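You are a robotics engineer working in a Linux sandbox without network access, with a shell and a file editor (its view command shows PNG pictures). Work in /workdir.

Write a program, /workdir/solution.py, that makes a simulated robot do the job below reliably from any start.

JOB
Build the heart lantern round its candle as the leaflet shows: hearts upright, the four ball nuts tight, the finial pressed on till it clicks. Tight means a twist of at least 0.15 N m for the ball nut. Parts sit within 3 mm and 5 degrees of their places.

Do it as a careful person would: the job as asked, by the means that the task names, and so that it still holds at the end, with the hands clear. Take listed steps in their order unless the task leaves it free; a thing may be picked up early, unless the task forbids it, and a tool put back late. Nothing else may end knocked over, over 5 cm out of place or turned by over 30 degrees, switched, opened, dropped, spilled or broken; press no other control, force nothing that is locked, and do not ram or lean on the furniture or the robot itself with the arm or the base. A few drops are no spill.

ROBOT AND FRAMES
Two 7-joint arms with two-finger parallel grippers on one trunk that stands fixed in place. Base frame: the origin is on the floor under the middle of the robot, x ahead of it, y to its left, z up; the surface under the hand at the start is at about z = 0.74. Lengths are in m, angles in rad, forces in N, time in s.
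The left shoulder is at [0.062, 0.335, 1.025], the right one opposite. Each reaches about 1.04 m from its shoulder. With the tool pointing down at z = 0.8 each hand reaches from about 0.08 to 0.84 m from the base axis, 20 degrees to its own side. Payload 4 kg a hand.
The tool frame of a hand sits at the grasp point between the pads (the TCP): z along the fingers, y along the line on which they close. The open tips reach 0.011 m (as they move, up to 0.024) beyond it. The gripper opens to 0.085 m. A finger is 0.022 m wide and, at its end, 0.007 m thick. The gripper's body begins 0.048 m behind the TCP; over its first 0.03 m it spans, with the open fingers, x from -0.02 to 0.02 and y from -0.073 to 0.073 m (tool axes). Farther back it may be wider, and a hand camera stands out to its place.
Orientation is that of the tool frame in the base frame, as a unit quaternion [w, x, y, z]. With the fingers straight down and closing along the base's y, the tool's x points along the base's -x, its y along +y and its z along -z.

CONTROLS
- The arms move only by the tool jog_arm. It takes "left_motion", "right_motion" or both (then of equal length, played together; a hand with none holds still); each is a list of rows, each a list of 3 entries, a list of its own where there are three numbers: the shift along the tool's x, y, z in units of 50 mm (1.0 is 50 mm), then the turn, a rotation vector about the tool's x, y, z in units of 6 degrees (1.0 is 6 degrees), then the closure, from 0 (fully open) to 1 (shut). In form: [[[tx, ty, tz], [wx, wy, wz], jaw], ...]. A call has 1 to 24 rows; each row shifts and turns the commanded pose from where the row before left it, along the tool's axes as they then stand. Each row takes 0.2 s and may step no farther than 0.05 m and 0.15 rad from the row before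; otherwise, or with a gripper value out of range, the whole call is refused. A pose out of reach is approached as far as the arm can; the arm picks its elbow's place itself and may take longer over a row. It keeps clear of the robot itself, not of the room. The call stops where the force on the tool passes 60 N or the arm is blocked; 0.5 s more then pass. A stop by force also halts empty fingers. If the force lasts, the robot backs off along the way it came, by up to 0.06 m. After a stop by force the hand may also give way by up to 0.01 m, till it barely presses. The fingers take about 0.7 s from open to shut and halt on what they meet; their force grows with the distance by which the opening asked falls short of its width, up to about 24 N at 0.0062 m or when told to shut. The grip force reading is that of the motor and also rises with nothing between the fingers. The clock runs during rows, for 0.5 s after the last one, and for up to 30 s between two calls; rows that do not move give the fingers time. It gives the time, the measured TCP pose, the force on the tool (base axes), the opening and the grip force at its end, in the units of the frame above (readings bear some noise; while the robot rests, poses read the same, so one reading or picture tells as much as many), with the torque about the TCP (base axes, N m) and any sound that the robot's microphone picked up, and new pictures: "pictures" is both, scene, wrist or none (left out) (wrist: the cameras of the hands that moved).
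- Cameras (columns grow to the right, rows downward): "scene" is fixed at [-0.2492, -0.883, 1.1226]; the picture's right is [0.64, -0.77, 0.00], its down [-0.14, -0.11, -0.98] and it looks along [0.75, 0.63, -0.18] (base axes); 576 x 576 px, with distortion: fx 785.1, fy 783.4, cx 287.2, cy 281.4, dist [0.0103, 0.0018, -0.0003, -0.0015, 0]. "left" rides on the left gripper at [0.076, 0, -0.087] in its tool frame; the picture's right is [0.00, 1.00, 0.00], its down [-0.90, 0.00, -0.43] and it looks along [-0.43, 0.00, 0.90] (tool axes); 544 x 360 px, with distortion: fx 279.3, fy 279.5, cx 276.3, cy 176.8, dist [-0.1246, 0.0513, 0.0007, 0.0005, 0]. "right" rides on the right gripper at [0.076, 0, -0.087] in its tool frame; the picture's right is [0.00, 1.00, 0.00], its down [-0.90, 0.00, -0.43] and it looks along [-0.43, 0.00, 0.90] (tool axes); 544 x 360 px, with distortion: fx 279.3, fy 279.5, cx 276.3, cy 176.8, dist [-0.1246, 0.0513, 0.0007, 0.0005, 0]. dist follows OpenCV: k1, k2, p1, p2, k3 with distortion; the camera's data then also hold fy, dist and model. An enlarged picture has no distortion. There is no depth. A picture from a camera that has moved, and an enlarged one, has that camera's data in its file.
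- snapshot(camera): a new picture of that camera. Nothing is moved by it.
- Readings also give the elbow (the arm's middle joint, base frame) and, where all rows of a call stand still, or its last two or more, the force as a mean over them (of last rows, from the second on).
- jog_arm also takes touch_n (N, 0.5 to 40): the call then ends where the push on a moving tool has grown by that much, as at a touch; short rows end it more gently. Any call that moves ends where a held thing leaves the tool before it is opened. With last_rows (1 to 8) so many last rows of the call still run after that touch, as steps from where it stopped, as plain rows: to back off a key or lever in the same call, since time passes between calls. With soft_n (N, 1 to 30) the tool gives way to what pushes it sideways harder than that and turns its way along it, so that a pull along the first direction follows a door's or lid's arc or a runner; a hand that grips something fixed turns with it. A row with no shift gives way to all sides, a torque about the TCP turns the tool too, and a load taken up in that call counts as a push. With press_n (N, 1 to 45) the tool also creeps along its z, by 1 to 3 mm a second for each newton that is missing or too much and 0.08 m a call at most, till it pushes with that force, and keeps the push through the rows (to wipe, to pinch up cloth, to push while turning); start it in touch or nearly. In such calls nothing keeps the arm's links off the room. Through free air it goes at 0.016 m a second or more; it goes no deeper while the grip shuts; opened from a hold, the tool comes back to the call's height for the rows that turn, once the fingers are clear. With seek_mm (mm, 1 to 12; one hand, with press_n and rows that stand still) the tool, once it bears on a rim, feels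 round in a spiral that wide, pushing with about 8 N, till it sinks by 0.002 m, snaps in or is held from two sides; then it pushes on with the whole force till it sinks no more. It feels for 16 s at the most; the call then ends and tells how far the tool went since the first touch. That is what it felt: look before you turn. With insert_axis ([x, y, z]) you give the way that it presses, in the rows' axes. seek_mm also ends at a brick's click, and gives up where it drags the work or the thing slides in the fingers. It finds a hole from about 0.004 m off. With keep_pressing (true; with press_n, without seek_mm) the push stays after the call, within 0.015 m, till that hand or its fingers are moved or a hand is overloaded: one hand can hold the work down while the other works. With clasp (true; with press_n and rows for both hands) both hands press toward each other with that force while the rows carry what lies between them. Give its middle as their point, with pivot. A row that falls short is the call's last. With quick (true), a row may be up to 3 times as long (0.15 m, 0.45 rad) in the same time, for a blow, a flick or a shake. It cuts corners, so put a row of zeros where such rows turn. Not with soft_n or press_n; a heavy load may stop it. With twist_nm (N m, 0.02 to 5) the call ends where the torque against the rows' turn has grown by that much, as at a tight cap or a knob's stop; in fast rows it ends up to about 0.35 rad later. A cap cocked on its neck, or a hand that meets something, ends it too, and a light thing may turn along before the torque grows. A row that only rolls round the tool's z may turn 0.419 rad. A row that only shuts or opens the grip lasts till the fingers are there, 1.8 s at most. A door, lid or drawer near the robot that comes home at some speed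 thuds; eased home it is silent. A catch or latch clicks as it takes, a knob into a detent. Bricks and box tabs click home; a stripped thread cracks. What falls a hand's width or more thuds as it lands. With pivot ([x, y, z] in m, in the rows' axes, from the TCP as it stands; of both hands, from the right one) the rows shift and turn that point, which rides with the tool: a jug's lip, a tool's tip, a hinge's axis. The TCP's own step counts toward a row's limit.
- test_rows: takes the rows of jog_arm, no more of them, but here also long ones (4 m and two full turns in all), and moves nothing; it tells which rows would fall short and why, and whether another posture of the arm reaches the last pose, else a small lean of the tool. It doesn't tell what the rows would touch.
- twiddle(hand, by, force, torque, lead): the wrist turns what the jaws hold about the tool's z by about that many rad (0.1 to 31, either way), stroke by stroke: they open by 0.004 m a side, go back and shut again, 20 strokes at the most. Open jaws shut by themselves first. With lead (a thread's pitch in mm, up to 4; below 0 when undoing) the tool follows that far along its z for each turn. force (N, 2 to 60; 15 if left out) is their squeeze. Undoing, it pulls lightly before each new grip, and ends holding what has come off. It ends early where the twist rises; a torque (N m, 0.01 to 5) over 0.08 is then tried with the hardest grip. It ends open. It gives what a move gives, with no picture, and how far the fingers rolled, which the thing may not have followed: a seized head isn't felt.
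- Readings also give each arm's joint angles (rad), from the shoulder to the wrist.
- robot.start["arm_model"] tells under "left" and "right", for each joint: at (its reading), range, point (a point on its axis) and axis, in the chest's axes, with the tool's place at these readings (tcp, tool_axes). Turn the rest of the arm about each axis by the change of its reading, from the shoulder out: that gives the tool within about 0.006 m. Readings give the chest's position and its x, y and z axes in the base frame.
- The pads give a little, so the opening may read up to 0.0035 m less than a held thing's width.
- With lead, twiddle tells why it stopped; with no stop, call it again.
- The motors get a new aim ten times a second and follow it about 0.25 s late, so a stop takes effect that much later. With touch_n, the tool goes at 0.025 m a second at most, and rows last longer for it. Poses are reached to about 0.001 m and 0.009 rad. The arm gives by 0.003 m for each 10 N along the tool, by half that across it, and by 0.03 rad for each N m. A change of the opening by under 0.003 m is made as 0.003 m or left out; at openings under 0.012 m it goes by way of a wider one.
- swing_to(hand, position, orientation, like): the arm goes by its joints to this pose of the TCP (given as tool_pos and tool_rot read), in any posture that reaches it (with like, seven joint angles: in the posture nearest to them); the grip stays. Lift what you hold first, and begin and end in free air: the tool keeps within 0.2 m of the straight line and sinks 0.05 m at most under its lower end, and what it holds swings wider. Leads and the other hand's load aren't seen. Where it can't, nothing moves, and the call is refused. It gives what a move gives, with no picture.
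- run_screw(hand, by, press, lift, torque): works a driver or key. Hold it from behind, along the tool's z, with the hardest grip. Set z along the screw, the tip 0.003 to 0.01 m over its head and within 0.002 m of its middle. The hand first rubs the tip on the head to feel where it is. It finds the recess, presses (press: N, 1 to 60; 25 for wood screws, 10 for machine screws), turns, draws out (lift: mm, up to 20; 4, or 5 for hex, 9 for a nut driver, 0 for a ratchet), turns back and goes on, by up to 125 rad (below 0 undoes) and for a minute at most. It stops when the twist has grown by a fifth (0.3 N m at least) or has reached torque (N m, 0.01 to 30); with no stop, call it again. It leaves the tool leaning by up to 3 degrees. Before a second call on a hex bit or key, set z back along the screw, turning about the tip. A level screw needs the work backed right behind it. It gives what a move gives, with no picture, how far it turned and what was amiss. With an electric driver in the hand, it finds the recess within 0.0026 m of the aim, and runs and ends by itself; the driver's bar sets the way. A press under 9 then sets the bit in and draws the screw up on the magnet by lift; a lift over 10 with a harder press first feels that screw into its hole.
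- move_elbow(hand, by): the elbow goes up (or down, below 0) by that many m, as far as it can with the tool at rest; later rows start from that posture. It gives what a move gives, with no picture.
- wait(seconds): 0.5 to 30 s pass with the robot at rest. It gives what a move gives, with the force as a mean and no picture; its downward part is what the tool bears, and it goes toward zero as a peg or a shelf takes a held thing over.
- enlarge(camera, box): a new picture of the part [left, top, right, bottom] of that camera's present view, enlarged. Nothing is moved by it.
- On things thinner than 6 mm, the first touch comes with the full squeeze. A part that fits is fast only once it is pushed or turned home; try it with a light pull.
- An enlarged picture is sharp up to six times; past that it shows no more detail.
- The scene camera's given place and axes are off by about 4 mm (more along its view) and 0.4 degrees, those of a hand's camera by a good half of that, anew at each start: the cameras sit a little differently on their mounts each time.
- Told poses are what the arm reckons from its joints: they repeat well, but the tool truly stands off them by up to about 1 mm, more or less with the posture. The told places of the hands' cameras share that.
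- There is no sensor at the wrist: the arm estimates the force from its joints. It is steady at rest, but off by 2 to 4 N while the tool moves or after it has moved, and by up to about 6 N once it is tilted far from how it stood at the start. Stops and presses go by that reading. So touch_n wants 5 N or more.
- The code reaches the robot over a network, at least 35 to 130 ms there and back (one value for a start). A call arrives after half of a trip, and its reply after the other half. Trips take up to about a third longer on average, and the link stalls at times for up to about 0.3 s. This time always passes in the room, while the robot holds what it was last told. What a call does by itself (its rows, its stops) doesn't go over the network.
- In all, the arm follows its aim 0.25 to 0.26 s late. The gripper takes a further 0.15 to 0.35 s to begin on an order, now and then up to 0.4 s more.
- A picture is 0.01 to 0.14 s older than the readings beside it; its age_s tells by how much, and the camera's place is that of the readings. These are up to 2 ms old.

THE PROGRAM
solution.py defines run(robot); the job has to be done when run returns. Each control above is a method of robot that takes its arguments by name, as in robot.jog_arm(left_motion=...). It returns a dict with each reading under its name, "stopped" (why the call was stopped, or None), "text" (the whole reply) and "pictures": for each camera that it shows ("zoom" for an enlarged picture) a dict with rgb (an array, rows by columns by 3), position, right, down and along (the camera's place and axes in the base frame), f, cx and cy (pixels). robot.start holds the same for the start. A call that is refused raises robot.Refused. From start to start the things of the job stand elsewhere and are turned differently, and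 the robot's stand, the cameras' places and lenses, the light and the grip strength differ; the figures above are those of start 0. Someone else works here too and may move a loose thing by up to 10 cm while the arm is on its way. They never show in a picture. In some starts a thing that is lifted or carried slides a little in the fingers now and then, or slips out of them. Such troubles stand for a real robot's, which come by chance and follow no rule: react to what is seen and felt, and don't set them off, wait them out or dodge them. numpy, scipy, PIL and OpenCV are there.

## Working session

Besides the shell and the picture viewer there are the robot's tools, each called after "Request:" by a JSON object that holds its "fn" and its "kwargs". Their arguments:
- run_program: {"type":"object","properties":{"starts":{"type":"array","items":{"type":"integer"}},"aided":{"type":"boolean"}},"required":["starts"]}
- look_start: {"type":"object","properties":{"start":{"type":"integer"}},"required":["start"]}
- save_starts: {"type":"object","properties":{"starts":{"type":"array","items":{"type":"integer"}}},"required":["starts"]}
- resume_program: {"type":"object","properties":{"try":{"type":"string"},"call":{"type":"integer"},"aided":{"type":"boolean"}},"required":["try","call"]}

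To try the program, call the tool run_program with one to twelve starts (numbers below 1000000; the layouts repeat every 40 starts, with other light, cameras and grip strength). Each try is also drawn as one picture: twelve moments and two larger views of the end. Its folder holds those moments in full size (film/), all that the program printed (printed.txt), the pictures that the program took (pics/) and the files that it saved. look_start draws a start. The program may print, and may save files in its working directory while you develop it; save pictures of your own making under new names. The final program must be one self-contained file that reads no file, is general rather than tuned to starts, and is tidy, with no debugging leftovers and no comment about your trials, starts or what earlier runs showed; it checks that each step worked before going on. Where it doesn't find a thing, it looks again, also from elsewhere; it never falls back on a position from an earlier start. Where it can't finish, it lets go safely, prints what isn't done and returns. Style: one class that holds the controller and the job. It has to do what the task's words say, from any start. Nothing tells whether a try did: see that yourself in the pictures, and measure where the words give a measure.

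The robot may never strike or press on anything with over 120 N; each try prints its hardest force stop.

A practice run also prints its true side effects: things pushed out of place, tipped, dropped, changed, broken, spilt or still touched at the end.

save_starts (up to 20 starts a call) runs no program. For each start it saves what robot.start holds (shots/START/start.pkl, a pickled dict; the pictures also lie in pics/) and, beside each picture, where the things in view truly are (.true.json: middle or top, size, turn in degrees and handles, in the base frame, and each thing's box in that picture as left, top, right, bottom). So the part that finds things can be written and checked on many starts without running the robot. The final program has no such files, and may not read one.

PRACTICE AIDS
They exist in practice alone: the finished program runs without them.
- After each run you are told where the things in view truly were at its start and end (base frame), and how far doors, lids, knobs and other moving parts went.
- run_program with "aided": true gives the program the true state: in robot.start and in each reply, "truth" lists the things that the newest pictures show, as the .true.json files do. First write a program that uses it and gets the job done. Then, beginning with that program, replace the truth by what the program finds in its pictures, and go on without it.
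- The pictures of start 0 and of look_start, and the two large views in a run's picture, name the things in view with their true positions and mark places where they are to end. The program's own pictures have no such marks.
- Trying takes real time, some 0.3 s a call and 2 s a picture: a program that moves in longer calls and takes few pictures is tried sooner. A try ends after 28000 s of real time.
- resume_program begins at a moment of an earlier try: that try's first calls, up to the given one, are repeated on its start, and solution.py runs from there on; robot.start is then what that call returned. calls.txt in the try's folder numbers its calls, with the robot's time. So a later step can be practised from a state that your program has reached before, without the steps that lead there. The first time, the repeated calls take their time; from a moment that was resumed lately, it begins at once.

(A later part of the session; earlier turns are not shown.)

```bash
cd /workdir && cat src/75_panel.py src/80_top.py src/90_run.py
```

```text
    # ------------------------------------------------------------ a fallen panel

    def rim_plan(self, panel):
        """The best way to take a fallen panel by its rim: (hand, hold), or None if no part of it stands free."""
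        options, body = [], self.body(RIM_OPENING)
        for (x, z), swing in product(RIM, ALL_ROUND - np.pi):
            if abs(x + 32 * np.sin(swing)) < 50.5 and abs(z - 64 + 32 * np.cos(swing)) < 64:
                continue
            for flip, lean, hand in product((0, np.pi), (0, 15 * DEG, 30 * DEG), HANDS):
                hold = rim_hold(x, z, swing, flip, np.copysign(lean, -panel.pose[2, 1]))
                pose = panel.pose @ hold
                if pose[2, 2] < -0.2 and all(self.reaches(hand, near) for near in (
                        pose, backed(pose, 0.05), raised(pose, 0.09))):
                    options.append((self.strain(hand, pose) + 0.3 * lean + 0.1 * abs(swing) + 0.2 * (hand == "right"),
                                    hand, hold))
        best = (np.inf, None)
        for cost, hand, hold in sorted(options, key=lambda option: option[0]):
            if cost < best[0]:
                room = self.clearance([backed(panel.pose @ hold, way) for way in (0, 0.025, 0.05)], body, [panel], 0.01)
                if room > 0.004 and cost + 50 * (0.01 - room) < best[0]:
                    best = (cost + 50 * (0.01 - room), (hand, hold))
        return best[1]

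    def way_to_edge(self, panel):
        """Poses in which a fallen panel slides round all that stands about, till it juts over the table's front edge.
        It turns away from tall things, where the open hand has room."""
        cell, middle, flat = 0.01, middle_of(panel.kind, panel.pose)[:3, 3], abs(panel.pose[2, 1]) > 0.995
        xs, ys = self.front + 0.016 + np.arange(-9, 55) * cell, middle[1] + span(0.55, cell)
        yaws = span(110 * DEG * flat, 10 * DEG)
        points, taken = lattice(xs, ys, TABLE + np.array([0.012, 0.034, 0.06])), 0
        for without, weight in (([panel], 0.3), ([panel, *self.all("nut", "finial")], 5)):
            room = np.min([distance(points, *obstacle) for obstacle in self.obstacles(without)[1:]], 0)
            room = room.reshape(len(xs), -1, 3)
            taken += weight * ((room < 0.002) + 0.05 * np.clip(1 - room / 0.02, 0, 1)).sum(-1)
        face, toll = (apply(panel.pose, skin(panel.kind)) - middle) / cell, []
        for yaw in yaws:
            shape = np.zeros((19, 19))
            cv2.fillConvexPoly(shape, cv2.convexHull(np.int32(np.rint(apply(frame(yaw=yaw), face)[:, 1::-1] + 9))), 1)
            toll.append(np.maximum(cv2.filter2D(taken, -1, shape)[9:], 0) + 0.01)
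        toll, moves = np.array(toll), lattice(*[(-1, 0, 1)] * 3)
        turning = 4 + 1.2 * np.maximum(10 - distance_transform_edt(room[..., 2] > 0.002)[9:], 0)
        lengths = np.hypot(moves[:, 1], moves[:, 2]).reshape(3, 3, 3)
        cost = np.full(toll.shape, 1e9)
        cost[:, 0, abs(ys) < 0.3] = toll[:, 0, abs(ys) < 0.3]
        for _ in range(90):
            slid, turned = (grey_erosion(cost, structure=-part, mode="nearest") for part in (lengths[:1], lengths))
            cost = np.minimum(cost, np.minimum(slid, turned + turning) + toll)
        cost, way = np.pad(cost, 1, constant_values=np.inf), []
        a, x, y = len(yaws) // 2, abs(xs[9:] - middle[0]).argmin(), len(ys) // 2
        for _ in range(12 if flat else 6):
            onward = (cost[a:a + 3, x:x + 3, y:y + 3] + lengths).ravel() + turning[x, y] * abs(moves[:, 0])
            a, x, y = moves[onward.argmin()] + (a, x, y)
            way.append(frame([xs[x + 9], ys[y], middle[2]], yaw=yaws[a]) @ frame(-middle) @ panel.pose)
        return way

    def press_plan(self, hand, panel, changes, width):
        """Where fingers so wide apart best press on a fallen panel, and through how many of the changes
        of its pose the hand then has room."""
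        face, body, options = middle_of(panel.kind, panel.pose), self.body(width), []
        places = lattice([0], [0], (-0.051, 0.051)) if width else lattice(span(0.025, 0.025), [0], span(0.025, 0.025))
        for point, yaw in product(apply(face, places), QUARTERS[1::2] if width else ALL_ROUND[::2]):
            pose = downward(point + tip_reach(width) * UP, yaw_of(face) + yaw)
            poses = [self.leaned(hand, raised(pose, 0.04))] + [
                self.leaned(hand, raised(change @ pose, 0.012)) for change in [np.eye(4), *changes]]
            rooms = np.array([self.clearance([pose], body, [panel], 0.012) for pose in poses])
            count = int(np.cumprod(rooms > 0.005).sum())
            strain = max(self.strain(hand, pose) for pose in (poses[1], poses[count - 1]))
            options.append((0.1 * count + 40 * rooms[:count].min(initial=0.012) * (count > 2) - 9 * (count < 3) - strain
                            - 5 * (apart(pose, face) + pose[2, 3]) + 3 * pose[0, 3], pose, count - 2))
        return max(options, key=lambda option: option[0])[1:]

    def drag(self, panel):
        """Presses on a fallen panel and slides it some way toward the table's front edge: with shut fingers
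        on its middle or, if it has to turn, with open fingers on two of its corners."""
        way = self.way_to_edge(panel)
        for thing in self.all("nut", "finial"):
            if min(distance(apply(thing.pose, skin(thing.kind)), pose, *PANEL).min() for pose in way) < 0.01:
                self.put_aside(thing)
        changes = [pose @ inverse(panel.pose) for pose in way]
        straight = int(np.cumprod([abs(yaw_of(change)) < DEG for change in changes]).sum())
        hand = self.free_hand(middle_of(panel.kind, panel.pose)[:2, 3])
        width, force = OPENING, 14
        pose, count = self.press_plan(hand, panel, changes, width)
        if count <= straight:
            width, force = 0, 8
            pose, count = self.press_plan(hand, panel, changes[:straight or 3], width)
        if count < 1:
            raise Stuck("there is no room to slide a fallen panel")
        self.jaw[hand] = 1 - width / OPENING
        self.travel(hand, raised(pose, 0.04))
        self.feel(hand, self.leaned(hand, raised(pose, -0.02)), 6)
        self.follow(hand, [self.aim[hand]], rest=3, press_n=force)
        path = [self.aim[hand]] + [self.leaned(hand, change @ self.aim[hand]) for change in changes[:count]]
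        self.follow(hand, [blend(a, b, part) for a, b in zip(path, path[1:]) for part in (0.5, 1)], press_n=force)
        self.move(hand, raised(self.aim[hand], 0.04))
        panel.pose = way[count - 1]
        self.recover(panel)
        if apart(*(middle_of(panel.kind, pose) for pose in (panel.pose, way[count - 1]))) > 0.02:
            self.recover(self.landmark())

    def lift_by_rim(self, panel):
        """Slides a fallen panel till part of its rim stands free, and lifts it by that."""
        for _ in range(12):
            if plan := self.rim_plan(panel):
                break
            self.drag(panel)
        else:
            raise Stuck("a fallen panel couldn't be got at")
        hand, hold = plan
        pose = panel.pose @ hold
        self.use(hand)
        self.jaw[hand] = 1 - RIM_OPENING / OPENING
        self.travel(hand, backed(pose, 0.05))
        if self.feel(hand, pose) > 0.005:
            self.move(hand, backed(pose, 0.05))
            panel.lost = True
            raise Trouble("the fingers didn't get round a fallen panel")
        self.set_jaw(hand, 0)
        panel.grip, self.held[hand] = inverse(settled(panel.kind, hold)), panel
        self.move(hand, raised(pose, 0.09), step=0.006)

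    def walk_round(self, hand):
        """Stands the held panel on an edge; the fingers open a little and slide on round its rim, toward its top."""
        panel = self.held[hand]
        hold = inverse(panel.grip)
        swing, flip = np.arctan2(-hold[0, 2], -hold[2, 2]), np.pi * (hold[1, 1] < 0)
        side, quarter = np.sign(swing), int(np.ceil(abs(swing) / (90 * DEG) - 0.56))
        x, z, swing, height = ((0, 91, 0, 64), (26, 104, 45, 50.5), (26, 24, 135, 64))[quarter]
        stance = frame(height * MM * UP, turn([0, -side * quarter * np.pi / 2, 0])) @ frame(-0.064 * UP)
        onward = rim_hold(side * x, z, side * swing * DEG, flip)
        goal = self.spreads(panel, stance, [hold], [onward], hand=hand)[0]
        self.carry(hand, raised(goal, 0.025))
        self.feel(hand, raised(goal, -0.015) @ hold, 5)
        self.set_jaw(hand, 0.016)
        self.move(hand, raised(goal @ hold, max((goal @ (onward - hold))[2, 3], 0)), step=0.006)
        self.move(hand, goal @ onward, step=0.008, rest=1)
        self.set_jaw(hand, 0)
        panel.grip = inverse(settled(panel.kind, inverse(goal) @ self.look(hand).tool))
        if quarter == 0:
            self.inspect(hand, slides=(0.5, 15, 2))
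        panel.pose = goal
        self.move(hand, raised(self.aim[hand], 0.03), step=0.01)

    # ------------------------------------------------------------ the nuts

    def round_views(self, nut):
        """Three tool poses round a nut from which the left hand sees it."""
        place = nut.pose[:3, 3] + 0.07 * UP
        way = place - self.shoulder["left"]
        return [downward(place, np.arctan2(way[1], way[0]) + np.pi + swing) for swing in (-2.1, 0, 2.1)]

    def find_hole(self, views, middles):
        """The direction in which a nut's hole faces, or None if none of the pictures shows it."""
        ways, sums, counts = ball(1000, 1500), 0, 0
        rings = np.array([[disc(radius, 9, count=8) @ align(UP, way).T for radius in (1.6, 5.2)] for way in ways])
        for view, middle in zip(views, middles):
            sight = view.eye[:3, 3] - middle
            facing = ways @ sight > 0.3 * np.linalg.norm(sight)
            pixels = self.project(view, middle + rings)
            red = map_coordinates(self.layers(view, "any")[0], pixels.T[::-1], order=1, mode="nearest").T
            sums += facing * (1 - red[:, 0].mean(1) / np.maximum(np.quantile(red[:, 1], 0.2, axis=1), 1))
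            counts += facing
        darkness = sums / np.maximum(counts, 1) + 0.03 * counts
        return ways[darkness.argmax()] if darkness.max() > 0.42 else None

    def examine(self, nut):
        """Looks at a nut from three sides and notes how it lies."""
        poses = self.round_views(nut)
        room = self.clearance(poses, self.body(0.04), [nut])
        if room < 0.02 or not all(self.reaches("left", pose) for pose in poses):
            self.put_aside(nut)
        self.use("left")
        self.jaw["left"], views, middles = 1 - 0.04 / OPENING, [], []
        for pose in self.round_views(nut):
            self.approach("left", pose)
            if not views:
                self.spot("left", nut, 0.028)
            views.append(self.spot("left", nut, 0.006))
            middles.append(nut.pose[:3, 3])
        hole, middle = self.find_hole(views, middles), np.mean(middles, 0)
        lie = STANCES["nut"] if hole is None else frame(yaw=np.arctan2(hole[1], hole[0])) @ tipped(np.arccos(-hole[2]))
        nut.pose = frame([*middle[:2], self.surface(middle)]) @ lie

    def stand_up(self, nut):
        """Brings a nut to stand on its flat. It falls onto it from under 35 degrees, and else rolls hole up."""
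        for _ in range(10):
            self.examine(nut)
            tilt = tilt_of(nut.pose)
            if tilt < DEG:
                return
            step = min(tilt, 102 * DEG) if tilt < 133 * DEG else tilt - 112 * DEG
            hold = (frame(rotation=turn([0, tilt, 0])) @ downward([0, 0, 0], np.pi, -0.56 * step)
                    @ frame([0.0009 * step, 0, 0.0037 - tip_reach(0.024)]))
            self.turn_over(nut, tipped(tilt), raised(tipped(tilt - step), 0.002), [hold])
        raise Stuck("a nut couldn't be stood on its flat")

    def twist(self, hand, by, torque):
        """Turns the nut between the fingers; gives how far, and whether the twist rose to the torque."""
        reply = self.call("twiddle", hand=hand, by=by, force=15, torque=torque, lead=1.0)
        self.aim[hand], self.jaw[hand] = self.tool(hand), 1 - self.width(hand) / OPENING
        return reply.get("fingers rolled", 0), "rose to the torque" in (reply["stopped"] or "")

    def find_stud(self, hand, seat):
        """Where the nut's middle has to go, from a close picture of its stud."""
        pose = raised(self.one("base").pose @ seat, -0.009)
        view = self.look_at(hand, apply(pose, OUTLINES["stud"][0][0][0]))
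        pose, share = self.fit([view], OUTLINES["stud"], pose, (2, 2, 0, 0, 0, 0), reach=0.003)
        if share < 0.45:
            raise Trouble("a stud isn't where it should be")
        return apply(pose, 0.009 * UP)

    def set_on_stud(self, hand, seat):
        """Sets the held nut on the end of its stud; gives the nut's pose once it is run down."""
        base, nut = self.one("base"), self.held[hand]
        goal = min((base.pose @ seat @ frame(yaw=yaw) for yaw in ALL_ROUND),
                   key=lambda goal: abs(self.posture(hand, goal @ inverse(nut.grip))[6] + 1.2))
        for _ in range(4):
            self.carry(hand, raised(goal, 0.033))
            self.spot(hand, self.landmark())
            goal[:3, 3] = self.find_stud(hand, seat)
            home = self.steer(hand, goal, self.line_up(hand, goal, 0.033), (0.018, 0.013, 0.01), 0.0005)
            self.feel(hand, raised(home, -0.003), 5)
            pose = self.inspect(hand)
            if apart(pose, goal) < 0.0025 and 0.002 < (pose - goal)[2, 3] < 0.01:
                return frame([*pose[:2, 3], goal[2, 3]])
            self.move(hand, raised(home, 0.02), step=0.005)
        raise Trouble("a nut couldn't be set on its stud")

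    def run_down(self, hand, nut, goal):
        """Turns a nut till it bears on the roof; the hand is set on it afresh between the spells of turning."""
        turned = 0
        for by in (6, 13, 13, 8, 4, 4, 4, 4):
            rolled, rose = self.twist(hand, by, 0.06)
            turned, self.held[hand] = turned + rolled, None
            if rose and turned > 25:
                return self.release(hand, 0.04)
            rest = max(0.0058 - turned * MM / (2 * np.pi), 0)
            if self.width(hand) < 0.02:
                self.release(hand, 0.04)
                nut.pose = raised(goal, rest)
                self.spot(hand, nut, 0.004)
            hold = pinch(0.009, 0.024, yaw_of(self.tool(hand)) + np.pi, 0)
            self.move(hand, raised(goal @ hold, rest / 2), step=0.006)
        self.release(hand, 0.04)
        raise Stuck("a nut didn't run down its stud")

    def fit_nut(self, corner):
        """Runs the nearest loose nut down the stud at a corner."""
        base, hand = self.one("base"), "left"
        nut = min((nut for nut in self.all("nut") if not nut.built), key=lambda nut: apart(nut.pose, base.pose))
        seat = frame([*np.array(CORNERS[corner]) * MM, 0.165])
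        self.stand_up(nut)
        self.stage(nut, STANCES["nut"], NUT_HOLDS, 0.33)
        self.take(hand, nut, [base.pose @ seat @ frame(yaw=yaw) for yaw in ALL_ROUND], NUT_HOLDS)
        self.run_down(hand, nut, self.set_on_stud(hand, seat))
        self.build_in(nut, seat)

    def tighten(self, corner):
        """Tightens a nut while the other hand holds the lantern by the opposite one."""
        nut, opposite = self.seated("nut", corner), self.seated("nut", corner - 2)
        hand = "left" if nut.pose[1, 3] > opposite.pose[1, 3] else "right"
        helper, outward = OTHER[hand], np.pi / 2 if hand == "left" else -np.pi / 2
        self.use(helper)
        self.grasp(helper, opposite, [opposite.pose], [pinch(0.009, 0.024, outward + swing, 25 * DEG)
                                                       for swing in (0, -0.3, 0.3)])
        self.grasp(hand, nut, [nut.pose], NUT_HOLDS)
        tight = any(self.twist(hand, 1.5, torque)[1] for torque in (0.22, 0.22, 0.19, 0.17))
        self.release(hand)
        self.release(helper)
        if not tight:
            raise Trouble("a nut didn't come tight")

    # ------------------------------------------------------------ the finial

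    def meeting(self, thing, holds):
        """A pose for a thing, low over the table, at which both hands have reach and room for their holds."""
        across = holds[1][:3, 2] - holds[0][:3, 2]
        level, options = align(across, [0, 1, 0]), []
        for y, z, roll, pitch in product(span(0.24, 0.06), (0.84, 0.88, 0.93, 1.0, 1.06), (-0.17, 0, 0.17), ALL_ROUND):
            pose = frame(rotation=turn([roll, 0, 0]) @ turn([0, pitch, 0]) @ level)
            pose[:3, 3] = [max(self.front + 0.13, 0.52), y, z] - apply(pose, holds[1][:3, 3])
            tools = [pose @ hold for hold in holds]
            if max(tool[2, 2] for tool in tools) < 0.1 and all(map(self.reaches, HANDS, tools)):
                options.append((2 * z + 0.2 * abs(roll) + sum(tool[2, 2] for tool in tools) / 4
                                + sum(map(self.strain, HANDS, tools)), pose))
        for _, pose in sorted(options, key=lambda option: option[0]):
            if (self.clearance([pose], skin(thing.kind), [thing]) > 0.02
                    and not any(self.cramp(thing, pose, hold) for hold in holds)):
                return pose
        raise Stuck(f"there is no room to hand over the {thing.kind}")

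    def hand_over(self, finial):
        """The left hand takes the finial by its lobes and offers its faces to the right hand."""
        giver = frame(rotation=STANCES["finial"][:3, :3].T) @ pinch(0.007, 0.035, -np.pi / 2, 0)
        taker = downward([0, 0, 0.006], np.pi)
        place = self.meeting(finial, (giver, taker))
        self.stage(finial, STANCES["finial"], [giver])
        self.take("left", finial, [place], [giver])
        self.carry("left", place)
        pose = self.inspect("left", more=[(FINIAL, "any", 0)]) @ frame([0, 0.001, 0]) @ taker
        self.jaw["right"] = 1 - 0.028 / OPENING
        self.travel("right", pose @ frame(-0.04 * UP))
        if self.feel("right", pose) > 0.003 or abs(self.set_jaw("right", 0) - 0.013) > 0.003:
            self.release("right", 0.028)
            raise Trouble("the finial couldn't be handed over")
        grip = inverse(self.tool("right")) @ self.tool("left") @ finial.grip
        self.release("left")
        finial.grip, self.held["right"] = frame(grip[:3, 3] * [1, 0, 1], taker[:3, :3].T), finial

    def fit_finial(self):
        """Sets the finial in the roof, its heart along the red panels, and presses till it clicks."""
        base, finial, hand = self.one("base"), self.one("finial"), "right"
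        if self.held[hand] is not finial:
            self.hand_over(finial)
        self.use(hand)
        seat = min((frame([0, 0, 0.211], yaw=yaw) for yaw in QUARTERS[1::2]),
                   key=lambda seat: self.strain(hand, base.pose @ seat @ inverse(finial.grip)))
        self.sounds = ""
        self.insert(hand, seat, 0.01, 6)
        for force in (18, 26, 32, 38, 45, 45):
            self.follow(hand, [self.aim[hand]], rest=9, press_n=force)
            if clicked := "snap" in self.sounds or "click" in self.sounds:
                break
        self.move(hand, raised(self.aim[hand], 0.002))
        self.release(hand, 0.03)
        if not clicked:
            raise Stuck("the finial didn't click")

    # ------------------------------------------------------------ the whole job

    def steps(self):
        """The leaflet's steps that are still to do, in their order: name, method and arguments."""
        steps = [("finding the parts", self.survey), ("the base", self.place_base), ("the cup", self.fit_cup),
                 ("the candle", self.fit_candle),
                 *((f"post {k + 1}", self.fit_post, k) for k in range(4)),
                 *((f"red panel {k + 1}", self.fit_panel, "red", 2 * k + 1) for k in range(2)),
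                 *((f"pink panel {k + 1}", self.fit_panel, "pink", 2 * k) for k in range(2)),
                 ("the roof", self.fit_roof),
                 *((f"nut {k + 1}", self.fit_nut, k) for k in range(4)),
                 *((f"tightening nut {k + 1}", self.tighten, k) for k in range(4)),
                 ("the finial", self.fit_finial)]
        return [step for step in steps if step[0] not in self.done]

    def advance(self):
        self.step, method, *arguments = self.steps()[0]
        if not any(thing.built == self.step for thing in self.things):
            method(*arguments)
        self.done.append(self.step)

    def regroup(self):
        """After trouble: lets go of what is built in, puts small things back and finds what was lost."""
        for hand, thing in self.held.items():
            if thing and (thing.built or thing.kind == "base"):
                self.release(hand)
            elif thing and (thing.kind in ("cup", "candle", "nut") or (hand, thing.kind) == ("left", "finial")
                            or thing.kind == "post" and fallen("post", thing.pose)):
                self.set_down(hand, thing.pose)
        for thing in self.things:
            if thing.lost:
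                self.recover(thing)

    def attempt(self, action):
        """Does something, afresh after each trouble; gives the last trouble if it can't be done."""
        patience, trouble = 6, None
        while patience > 0:
            try:
                if trouble:
                    self.regroup()
                return action()
            except Stuck as error:
                return error
            except (Trouble, self.robot.Refused) as error:
                patience, trouble = patience - (0.25 if isinstance(error, Slip) else 1), error
        return trouble

    def withdraw(self):
        """Puts down what the hands still hold and takes them clear."""
        for hand, thing in self.held.items():
            if thing and thing.built:
                self.release(hand)
            elif thing:
                self.use(hand)
                goal = thing.pose
                if not self.reaches(hand, goal @ inverse(thing.grip)):
                    goal = frame(rotation=(self.aim[hand] @ thing.grip)[:3, :3])
                    foot = apply(goal, skin(thing.kind))[:, 2].min()
                    goal = next(self.free_places(thing, hand)) @ raised(goal, -foot)
                self.set_down(hand, goal)
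        for hand in HANDS:
            self.park(hand)

    def build(self):
        while self.steps():
            if trouble := self.attempt(self.advance):
                print(f"Stopped because {trouble}. Not done: {', '.join(name for name, *_ in self.steps())}.")
                break
        else:
            print("The lantern is built.")
        self.attempt(self.withdraw)


def run(robot):
    LanternBuilder(robot).build()
```

```bash
cd /workdir && cat > solution.py <<'EOF'
def show(robot, r):
    print({k:r[k] for k in ('t','left_tool_pos','left_contact_force','stopped')})
    r=robot.snapshot(camera='scene')
    print('   ', [(x['centre'],x.get('tilt')) for x in r['truth'] if 'post' in x['name'] or 'base' in x['name']])
def run(robot):
    show(robot, robot.start)
    for k in range(8):
        r=robot.jog_arm(left_motion=[[[0,0,0.0025/0.05],[0,0,0],1.0]], touch_n=15)
        show(robot, r)
        if r['stopped']: break
EOF
cat dev.py; cat build.py; cat x_g.py; cat x_c.py
```

```text
import pickle, time, os, sys, traceback
np.set_printoptions(suppress=True, linewidth=200)
def brief(T): return f"({T[0,3]*1e3:.1f},{T[1,3]*1e3:.1f},{T[2,3]*1e3:.1f}) y{np.degrees(yaw_of(T)):.1f} t{np.degrees(min(tilt_of(T),np.pi-tilt_of(T))):.1f}"
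class Dev(LanternBuilder):
    ncall=0; nfit=0; npic=0; verbose=True; draw=True; maxtr=14; maxt=2500
    def __init__(s,robot,resume=None):
        s.t0=time.time(); Dev.me=s
        if resume:
            s.__dict__.update(pickle.load(open('/workdir/runs/%s/ckpt_%s.pkl'%tuple(resume.split('/')),'rb'))); s.robot=robot
            robot.start['pictures']=s.pics0; s.t0=time.time(); s.npic=0; s.__dict__.setdefault('bias',{h:np.zeros(3) for h in HANDS})
            s.wall=s.fixtures[1][0][1,3]; s.chest=frame(s.reading['chest position'],np.array(s.reading['chest axes']).T); s.__dict__.setdefault('seen',dict(s.aim)); s.__dict__.setdefault('shunned',[]); s.__dict__.setdefault('sounds',''); s.ntr=0
            for t in s.things:
                if not hasattr(t,'on'): t.on=s.one('base') if t.built else None
                if not hasattr(t,'lost'): t.lost=False; t.built|=t.kind=='base' and hasattr(s,'site')
        else:
            LanternBuilder.__init__(s,robot); s.pics0=robot.start['pictures']
            s.tag='%d'%(abs(hash(tuple(robot.start['right_tool_pos'])))%1000)
    def save(s,name,quiet=False):
        d={k:v for k,v in s.__dict__.items() if k!='robot'}
        pickle.dump(d,open(f'ckpt_{name}.pkl','wb')); line=f'== CKPT {name} call {s.ncall} t {s.reading["t"]} real {time.time()-s.t0:.0f}'
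        s.log(line,not quiet)
    def log(s,line,loud=True):
        open('log.txt','a').write(line+'\n')
        if loud: print(line)
    def call(s,control,**a):
        try: r=LanternBuilder.call(s,control,**a)
        except s.robot.Refused as e: s.log(f'  REFUSED {control} {str(e)[:200]}'); raise
        s.ncall+=1
        if control in('snapshot','enlarge'): s.npic+=1; return r
        h=a.get('hand') or ('left' if 'left_motion' in a else 'right')
        ex={k:v for k,v in r.items() if k not in('text','pictures','t','stopped','truth') and not k.startswith(('left_','right_','chest','stopped')) and 'joints allow' not in k and not k.startswith(('hardest press','stops so far'))}
        opt={k:(round(v,3) if isinstance(v,float) else v) for k,v in a.items() if not k.endswith('motion') and k not in('hand','insert_axis','pivot','position','orientation','like')}
        ex={k:v for k,v in ex.items() if not(control=='move_elbow' and 'out of reach' in k)}
        loud=s.verbose is True or ex or (r['stopped'] and 'as much as was asked' not in r['stopped']) or (s.verbose and 'touch_n' in a and s.held[h])
        if control=='twiddle' and not s.verbose: loud=False
        s.log(' '.join(map(str,[f"  #{s.ncall} t{r['t']:.0f} {h[0]} {'' if control=='jog_arm' else control}",brief(s.tool(h)),'F',r[h+'_contact_force'],'Mz',r[h+'_wrist_torque'][2],'w%.1f'%(r[h+'_grip_width']*1e3),'q%.1f,%.1f'%tuple(r[h+'_joint angles'][2::4]),'E%.0f'%(1e3*(s.wall-r['left_elbow'][1])) if h=='left' and s.wall-r['left_elbow'][1]<.11 else '',opt or '',(r['stopped'] or '').replace('stopped in row','STOP').replace('the force on the tool changed by as much as was asked','touch').split('; the commanded')[0].replace(' (left hand)','').replace(' (right hand)','')[:200],ex or ''])),loud)
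        return r
    def view_of(s,hand,picture):
        v=LanternBuilder.view_of(s,hand,picture); v.n=s.ncall; v.npic=s.npic; return v
    def fit(s,views,outlines,pose,play,pivot=None,reach=0.004,covers=(),**k):
        out=LanternBuilder.fit(s,views,outlines,pose,play,pivot,reach,covers,**k); s.nfit+=1
        bare=[{k:x for k,x in vars(v).items() if k not in('rgb','layers')} for v in views]
        with open('fits.pkl','ab') as f: pickle.dump(dict(n=s.nfit,views=bare,outlines=outlines,pose=pose,play=play,pivot=pivot,reach=reach,covers=covers,out=out),f)
        who=sys._getframe(1).f_code.co_name.replace('<genexpr>','sight')
        d=inverse(frame(pose[:3,3]))@out[0]
        s.log(f'  fit{s.nfit} {who} #{s.ncall} {brief(out[0])} d {np.round(d[:3,3]*1e3,1)} q{out[1]:.2f}',s.verbose or out[1]<0.5)
        if s.draw:
            ims=[]
            for v in views[-2:]:
                im=cv2.resize(v.rgb[:,:,::-1].astype(np.uint8),None,fx=1.5,fy=1.5,interpolation=cv2.INTER_CUBIC)
                rows=s.edges(v,outlines,out[0],0.001,covers)
                for P,r in zip(s.project(v,apply(out[0],rows[:,:3])),rows):
                    ok=r[8]>5 and abs((P-r[5:7])@r[3:5])*r[7]<max(.0005,.8*r[7])
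                    cv2.circle(im,tuple(np.int32(((P+.5)*1.5-.5)*16)),12,(0,255,0) if ok else (255,0,255),-1,cv2.LINE_AA,4)
                ims.append(im[:536])
            cv2.imwrite(f'fit{s.nfit:03d}_{who}.jpg',np.hstack(ims),[1,88])
        return out
    def recover(s,thing):
        a=thing.pose; n=s.ncall; LanternBuilder.recover(s,thing); s.log(f'  RECOVERED {thing.kind} #{n}-{s.ncall} {brief(a)} -> {brief(thing.pose)}')
    def locate(s,views,kind,*a):
        out=LanternBuilder.locate(s,views,kind,*a); s.log(f'  locate {kind} {out[0]:.2f} {brief(out[1])}',s.verbose and len(views)>1); return out
    def regroup(s):
        s.ntr=getattr(s,'ntr',0)+1
        if s.ntr>s.maxtr or s.reading['t']>s.maxt: raise Stuck('dev cap')
        s.call('snapshot',camera='scene'); s.npic+=0; s.save(f'trouble{s.ntr}',quiet=True); LanternBuilder.regroup(s)
    goal=None
    def enter_grooves(s,hand,goal):
        s.goal=goal; s.log(f'  GROOVES {brief(goal)} vs base {np.round((inverse(s.one("base").pose@s.held[hand].seat)@goal)[:2,3]*1e3,2)} {np.degrees(yaw_of(inverse(s.one("base").pose@s.held[hand].seat)@goal)):.2f}',False)
        try: out=LanternBuilder.enter_grooves(s,hand,goal)
        finally: s.goal=None
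        if out is None: s.log(f'  CAUGHT #{s.ncall}'); s.scene(goal[:3,3]+.1*UP,.12)
        return out
    def look(s,hand):
        v=LanternBuilder.look(s,hand)
        if s.goal is not None:
            d=inverse(s.goal)@v.tool@s.held[hand].grip; s.log(f'  MISS {np.round(d[:3,3]*1e3,2)} rot {np.round(np.degrees(turn_of(d)),2)}',False)
        return v
    def sight(s,hand,*a,**k):
        g=s.held[hand].grip; out=LanternBuilder.sight(s,hand,*a,**k); d=gap(g,out[0])
        s.log(f'  SIGHT #{s.ncall} {s.held[hand].kind} {np.round((out[0]-g)[:3,3]*1e3,1)} {np.degrees(d[1]):.1f}deg q{out[1]:.2f}',d[0]>.005)
        return out
    def examine(s,nut):
        LanternBuilder.examine(s,nut); s.log(f'  EXAMINE #{s.ncall} {brief(nut.pose)} tilt {np.degrees(tilt_of(nut.pose)):.0f}',tilt_of(nut.pose)>.1)
    def scene(s,point,half):
        v=LanternBuilder.view_of(s,'left',s.pics0['scene']); u=s.project(v,np.array(point),v.told); r=half*v.focus[0]/apply(inverse(v.told),point)[2]
        return s.call('enlarge',camera='scene',box=[int(np.clip(x,0,576)) for x in(u[0]-r,u[1]-r,u[0]+r,u[1]+r)])
    def truth(s,name,r=None): return [t for t in (r or s.reading).get('truth',[]) if t['name'].endswith(name)]
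def _init(e,*a):
    Exception.__init__(e,*a); s=Dev.me; s.log(f'  TROUBLE #{s.ncall} {a[0]} | '+'>'.join([f.name for f in traceback.extract_stack()][:-1][-5:]))
Trouble.__init__=_init
NAMES=[x[0] for x in LanternBuilder.steps(SimpleNamespace(done=[],**dict.fromkeys('survey place_base fit_cup fit_candle fit_post fit_panel fit_roof fit_nut tighten fit_finial'.split())))]
def stretch(s,first,last):
    s.done=NAMES[:NAMES.index(first)]
    while last not in s.done:
        if s.attempt(s.advance):
            print('GAVE UP in',s.step); s.call('snapshot',camera='scene'); s.look('left'); s.look('right'); s.save('trouble'); return False
        s.save(s.step.replace(' ','_'),quiet=True)
    return True
def layout(s):
    p=np.r_[s.front,s.one('panel rack').pose[:2,3],s.one('post rack').pose[:2,3]]
    return int(np.argmin([np.linalg.norm(p-q) for q in np.load('/workdir/racks.npy')]))
def lay(s,hand,t,place,lean,height=0.004):
    """dev only: leans a thing over and lets it fall"""
    goal=s.take(hand,t,[place@frame(yaw=y) for y in ((0,np.pi) if t.kind in PANELS else QUARTERS)])
    s.carry(hand,raised(goal,.02)); s.move(hand,frame(goal[:3,3]+height*UP,turn(np.array(lean)*DEG)@goal[:3,:3])@inverse(t.grip),step=.01)
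    t.pose=s.aim[hand]@t.grip; s.release(hand,.05); t.lost=True; s.park(hand); s.call('snapshot',camera='scene')
def true(s,name):
    return [(np.round(np.array(t['centre'])*1e3,1).tolist(),t['yaw'],t.get('tilt')) for t in s.reading.get('truth',[]) if name in t['name']]
def mid(t): return brief(middle_of(t.kind,t.pose))
class Dropper(Dev):
    """dev only: lets a panel go on its way, to practise the recovery"""
    part=None
    def find_grooves(s,hand,side,seat):
        if s.part is not None:
            t=s.held[hand]; goal=s.one('base').pose@seat@frame([0,0,.182])@inverse(t.grip)
            over,across=s.route(hand,s.aim[hand],goal,s.body(.004,t)); n=max(1,round(s.part*len(across))); s.part=None
            s.move(hand,s.leaned(hand,over[0])); s.follow(hand,across[:n-1] or across[:1]); s.jaw[hand]=.6; s.follow(hand,across[n-1:n+1],rest=2)
            t.pose,t.lost,s.held[hand]=s.aim[hand]@t.grip,True,None; raise Trouble('dropped on purpose at '+brief(t.pose))
        return Dev.find_grooves(s,hand,side,seat)
def _recover(s,thing):
    a=thing.pose; n=s.ncall; LanternBuilder.recover(s,thing); f=(lambda p:brief(middle_of(thing.kind,p))) if thing.kind in LYING else brief
    s.log(f'  RECOVERED {thing.kind} #{n}-{s.ncall} {f(a)} -> {f(thing.pose)}')
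    if thing.kind in PANELS: s.scene(middle_of(thing.kind,thing.pose)[:3,3],.16); s.save(f'found{s.ncall}',quiet=True)
Dev.recover=_recover
def _rim(s,p):
    r=LanternBuilder.rim_plan(s,p)
    if r: T=p.pose@r[1]; s.log(f'  RIM #{s.ncall} {r[0]} tips {np.round(apply(r[1],.0244*UP)[::2]*1e3)} head {np.degrees(np.arctan2(T[1,2],T[0,2])):.0f} down {-np.degrees(np.arcsin(T[2,2])):.0f} lean {np.degrees(np.arcsin(abs(r[1][1,2]))):.0f}')
    return r
Dev.rim_plan=_rim
def _jaw(s,hand,w):
    out=LanternBuilder.set_jaw(s,hand,w)
    if sys._getframe(1).f_code.co_name in('lift_by_rim','walk_round'): s.scene(s.aim[hand][:3,3],.14); s.look(hand)
    return out
Dev.set_jaw=_jaw
def _walk(s,hand):
    p=s.held[hand]; s.scene(s.aim[hand][:3,3],.16); LanternBuilder.walk_round(s,hand); s.log(f'  STOOD #{s.ncall} {mid(p)} hold {np.round(inverse(p.grip)[:3,3]*1e3,1)}')
Dev.walk_round=_walk
import glob,sys
src=''.join(open(f).read() for f in sorted(glob.glob('/workdir/src/*.py')))
open('/workdir/lantern.py','w').write(src)
if len(sys.argv)>1:
    src+='\n\n'+open('/workdir/dev.py').read()+'\n\n'+open(sys.argv[1]).read()
open('/workdir/solution.py','w').write(src)
compile(src,'solution.py','exec')
PARTS={1:(.5,.2,.7),2:(.7,.4,.1),3:(.3,.6,.9),4:(.6,.8,.3),5:(.8,.5,.2),8:(.4,.7,.55),10:(.65,.1,.45),12:(.9,.6,.35),14:(.15,.5,.75),19:(.55,.3,.85)}
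def run(robot):
    s=Dropper(robot); s.verbose=False; s.maxt=2500; s.maxtr=9
    if not stretch(s,'finding the parts','the base'): return
    k=layout(s); print('layout',k)
    if k not in PARTS:
        t=s.all('post')[0]; lay(s,'left',t,next(s.free_places(t,'left')),(25,0,0) if k==6 else (0,-25,0)); s.regroup()
    if not stretch(s,'post 1','post 4'): return
    if k in PARTS:
        for part,name in zip(PARTS[k],('red panel 1','pink panel 1','pink panel 2')):
            if time.time()-s.t0>2100: break
            s.part=part
            if not stretch(s,name,name): break
    else:
        stretch(s,'the roof','nut 1')
    s.save('end')
def run(robot):
    s=Dev(robot); s.verbose=False; s.maxt=3500
    if stretch(s,'finding the parts','the finial'): print('DONE')
    s.attempt(s.withdraw); s.save('end')
```

Request:
{"fn": "resume_program", "kwargs": {"try": "043_start29", "call": 178, "aided": true}}

```text
start 29: the program ran to its end; ended at 289 s after 17 calls; force stops 0; side effects: lantern post is still touched; picture: runs/051_start29/film.png
truly, at the start (base frame, m): lantern base middle [0.59, 0.075, 0.749], turned -133.0 degrees; corner post middle [0.617, 0.5, 0.821], turned -77.0 degrees; red heart panel middle [0.665, -0.127, 0.807], turned -81.0 degrees; corner post middle [0.63, 0.444, 0.821], turned -77.0 degrees; pink heart panel middle [0.686, -0.253, 0.807], turned -81.0 degrees; corner post middle [0.644, 0.387, 0.821], turned -77.0 degrees; red heart panel middle [0.632, -0.262, 0.807], turned -81.0 degrees; corner post middle [0.657, 0.331, 0.821], turned -77.0 degrees; pink heart panel middle [0.61, -0.136, 0.807], turned -81.0 degrees; gold candle cup middle [0.545, 0.394, 0.769], turned -77.0 degrees; battery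 pillar candle middle [0.526, 0.471, 0.799], turned -77.0 degrees; lantern roof middle [0.491, -0.221, 0.787], turned -81.0 degrees; ball nut middle [0.429, 0.572, 0.751], turned 115.0 degrees; ball nut middle [0.456, 0.367, 0.766], turned 24.0 degrees; ball nut middle [0.493, 0.586, 0.751], turned -103.0 degrees; ball nut middle [0.536, 0.209, 0.751], turned 57.0 degrees
truly, at the end (base frame, m): lantern base middle [0.479, 0.018, 0.752], turned -91.0 degrees; corner post middle [0.617, 0.5, 0.821], turned -77.0 degrees; red heart panel middle [0.665, -0.127, 0.807], turned -81.0 degrees; corner post middle [0.543, 0.071, 0.825], turned -1.0 degrees; pink heart panel middle [0.686, -0.253, 0.807], turned -81.0 degrees; corner post middle [0.536, -0.038, 0.825], turned -91.0 degrees; red heart panel middle [0.632, -0.262, 0.807], turned -81.0 degrees; corner post middle [0.426, -0.036, 0.83], turned 179.0 degrees; pink heart panel middle [0.61, -0.136, 0.807], turned -81.0 degrees; gold candle cup middle [0.48, 0.017, 0.763], turned -72.0 degrees; battery pillar candle middle [0.482, 0.017, 0.796], turned -152.0 degrees; lantern roof middle [0.491, -0.221, 0.787], turned -81.0 degrees; ball nut middle [0.429, 0.572, 0.751], turned 115.0 degrees; ball nut middle [0.449, 0.452, 0.766], turned 17.0 degrees; ball nut middle [0.493, 0.586, 0.751], turned -103.0 degrees; ball nut middle [0.407, 0.19, 0.751], turned 42.0 degrees
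{'t': 282.3, 'left_tool_pos': [0.5462, 0.0721, 0.9013], 'left_contact_force': [-0.5, 0.1, 1.2], 'stopped': None}
    [([0.492, 0.017, 0.749], 0), ([0.617, 0.5, 0.821], 0), ([0.547, 0.072, 0.839], 0), ([0.547, -0.039, 0.824], 0), ([0.436, -0.038, 0.824], 0)]
{'t': 283.2, 'left_tool_pos': [0.546, 0.0721, 0.8985], 'left_contact_force': [-1.4, -1.1, 0.6], 'stopped': None}
    [([0.492, 0.017, 0.749], 0), ([0.617, 0.5, 0.821], 0), ([0.546, 0.072, 0.837], 0), ([0.547, -0.039, 0.824], 0), ([0.436, -0.038, 0.824], 0)]
{'t': 284.0, 'left_tool_pos': [0.5462, 0.0722, 0.8963], 'left_contact_force': [0.2, -0.9, 0.2], 'stopped': None}
    [([0.492, 0.017, 0.749], 0), ([0.617, 0.5, 0.821], 0), ([0.547, 0.072, 0.835], 0), ([0.547, -0.039, 0.824], 0), ([0.436, -0.038, 0.824], 0)]
{'t': 284.8, 'left_tool_pos': [0.5461, 0.0724, 0.8939], 'left_contact_force': [1.1, -0.1, 1.3], 'stopped': None}
    [([0.492, 0.017, 0.749], 0), ([0.617, 0.5, 0.821], 0), ([0.547, 0.072, 0.832], 0), ([0.547, -0.039, 0.824], 0), ([0.436, -0.038, 0.824], 0)]
{'t': 285.7, 'left_tool_pos': [0.5461, 0.0721, 0.8916], 'left_contact_force': [0.3, -0.3, 0.1], 'stopped': None}
    [([0.492, 0.017, 0.749], 0), ([0.617, 0.5, 0.821], 0), ([0.547, 0.072, 0.83], 0), ([0.547, -0.039, 0.824], 0), ([0.436, -0.038, 0.824], 0)]
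{'t': 286.5, 'left_tool_pos': [0.5462, 0.0722, 0.8891], 'left_contact_force': [1.1, 0.8, 1.0], 'stopped': None}
    [([0.492, 0.017, 0.749], 0), ([0.617, 0.5, 0.821], 0), ([0.547, 0.072, 0.828], 0), ([0.547, -0.039, 0.824], 0), ([0.436, -0.038, 0.824], 0)]
{'t': 287.4, 'left_tool_pos': [0.5462, 0.072, 0.8868], 'left_contact_force': [1.0, -0.5, 0.5], 'stopped': None}
    [([0.492, 0.017, 0.749], 0), ([0.617, 0.5, 0.821], 0), ([0.547, 0.072, 0.825], 0), ([0.547, -0.039, 0.824], 0), ([0.436, -0.038, 0.824], 0)]
{'t': 288.2, 'left_tool_pos': [0.5463, 0.072, 0.8862], 'left_contact_force': [0.6, -0.6, 3.6], 'stopped': None}
    [([0.492, 0.017, 0.749], 0), ([0.617, 0.5, 0.821], 0), ([0.547, 0.072, 0.825], 0), ([0.547, -0.039, 0.824], 0), ([0.436, -0.038, 0.824], 0)]
{'t': 289.0, 'left_tool_pos': [0.546, 0.0718, 0.8862], 'left_contact_force': [-0.9, 0.7, 7.3], 'stopped': None}
    [([0.479, 0.018, 0.752], 2), ([0.617, 0.5, 0.821], 0), ([0.543, 0.071, 0.825], 6), ([0.537, -0.038, 0.825], 3), ([0.426, -0.034, 0.83], 3)]
```

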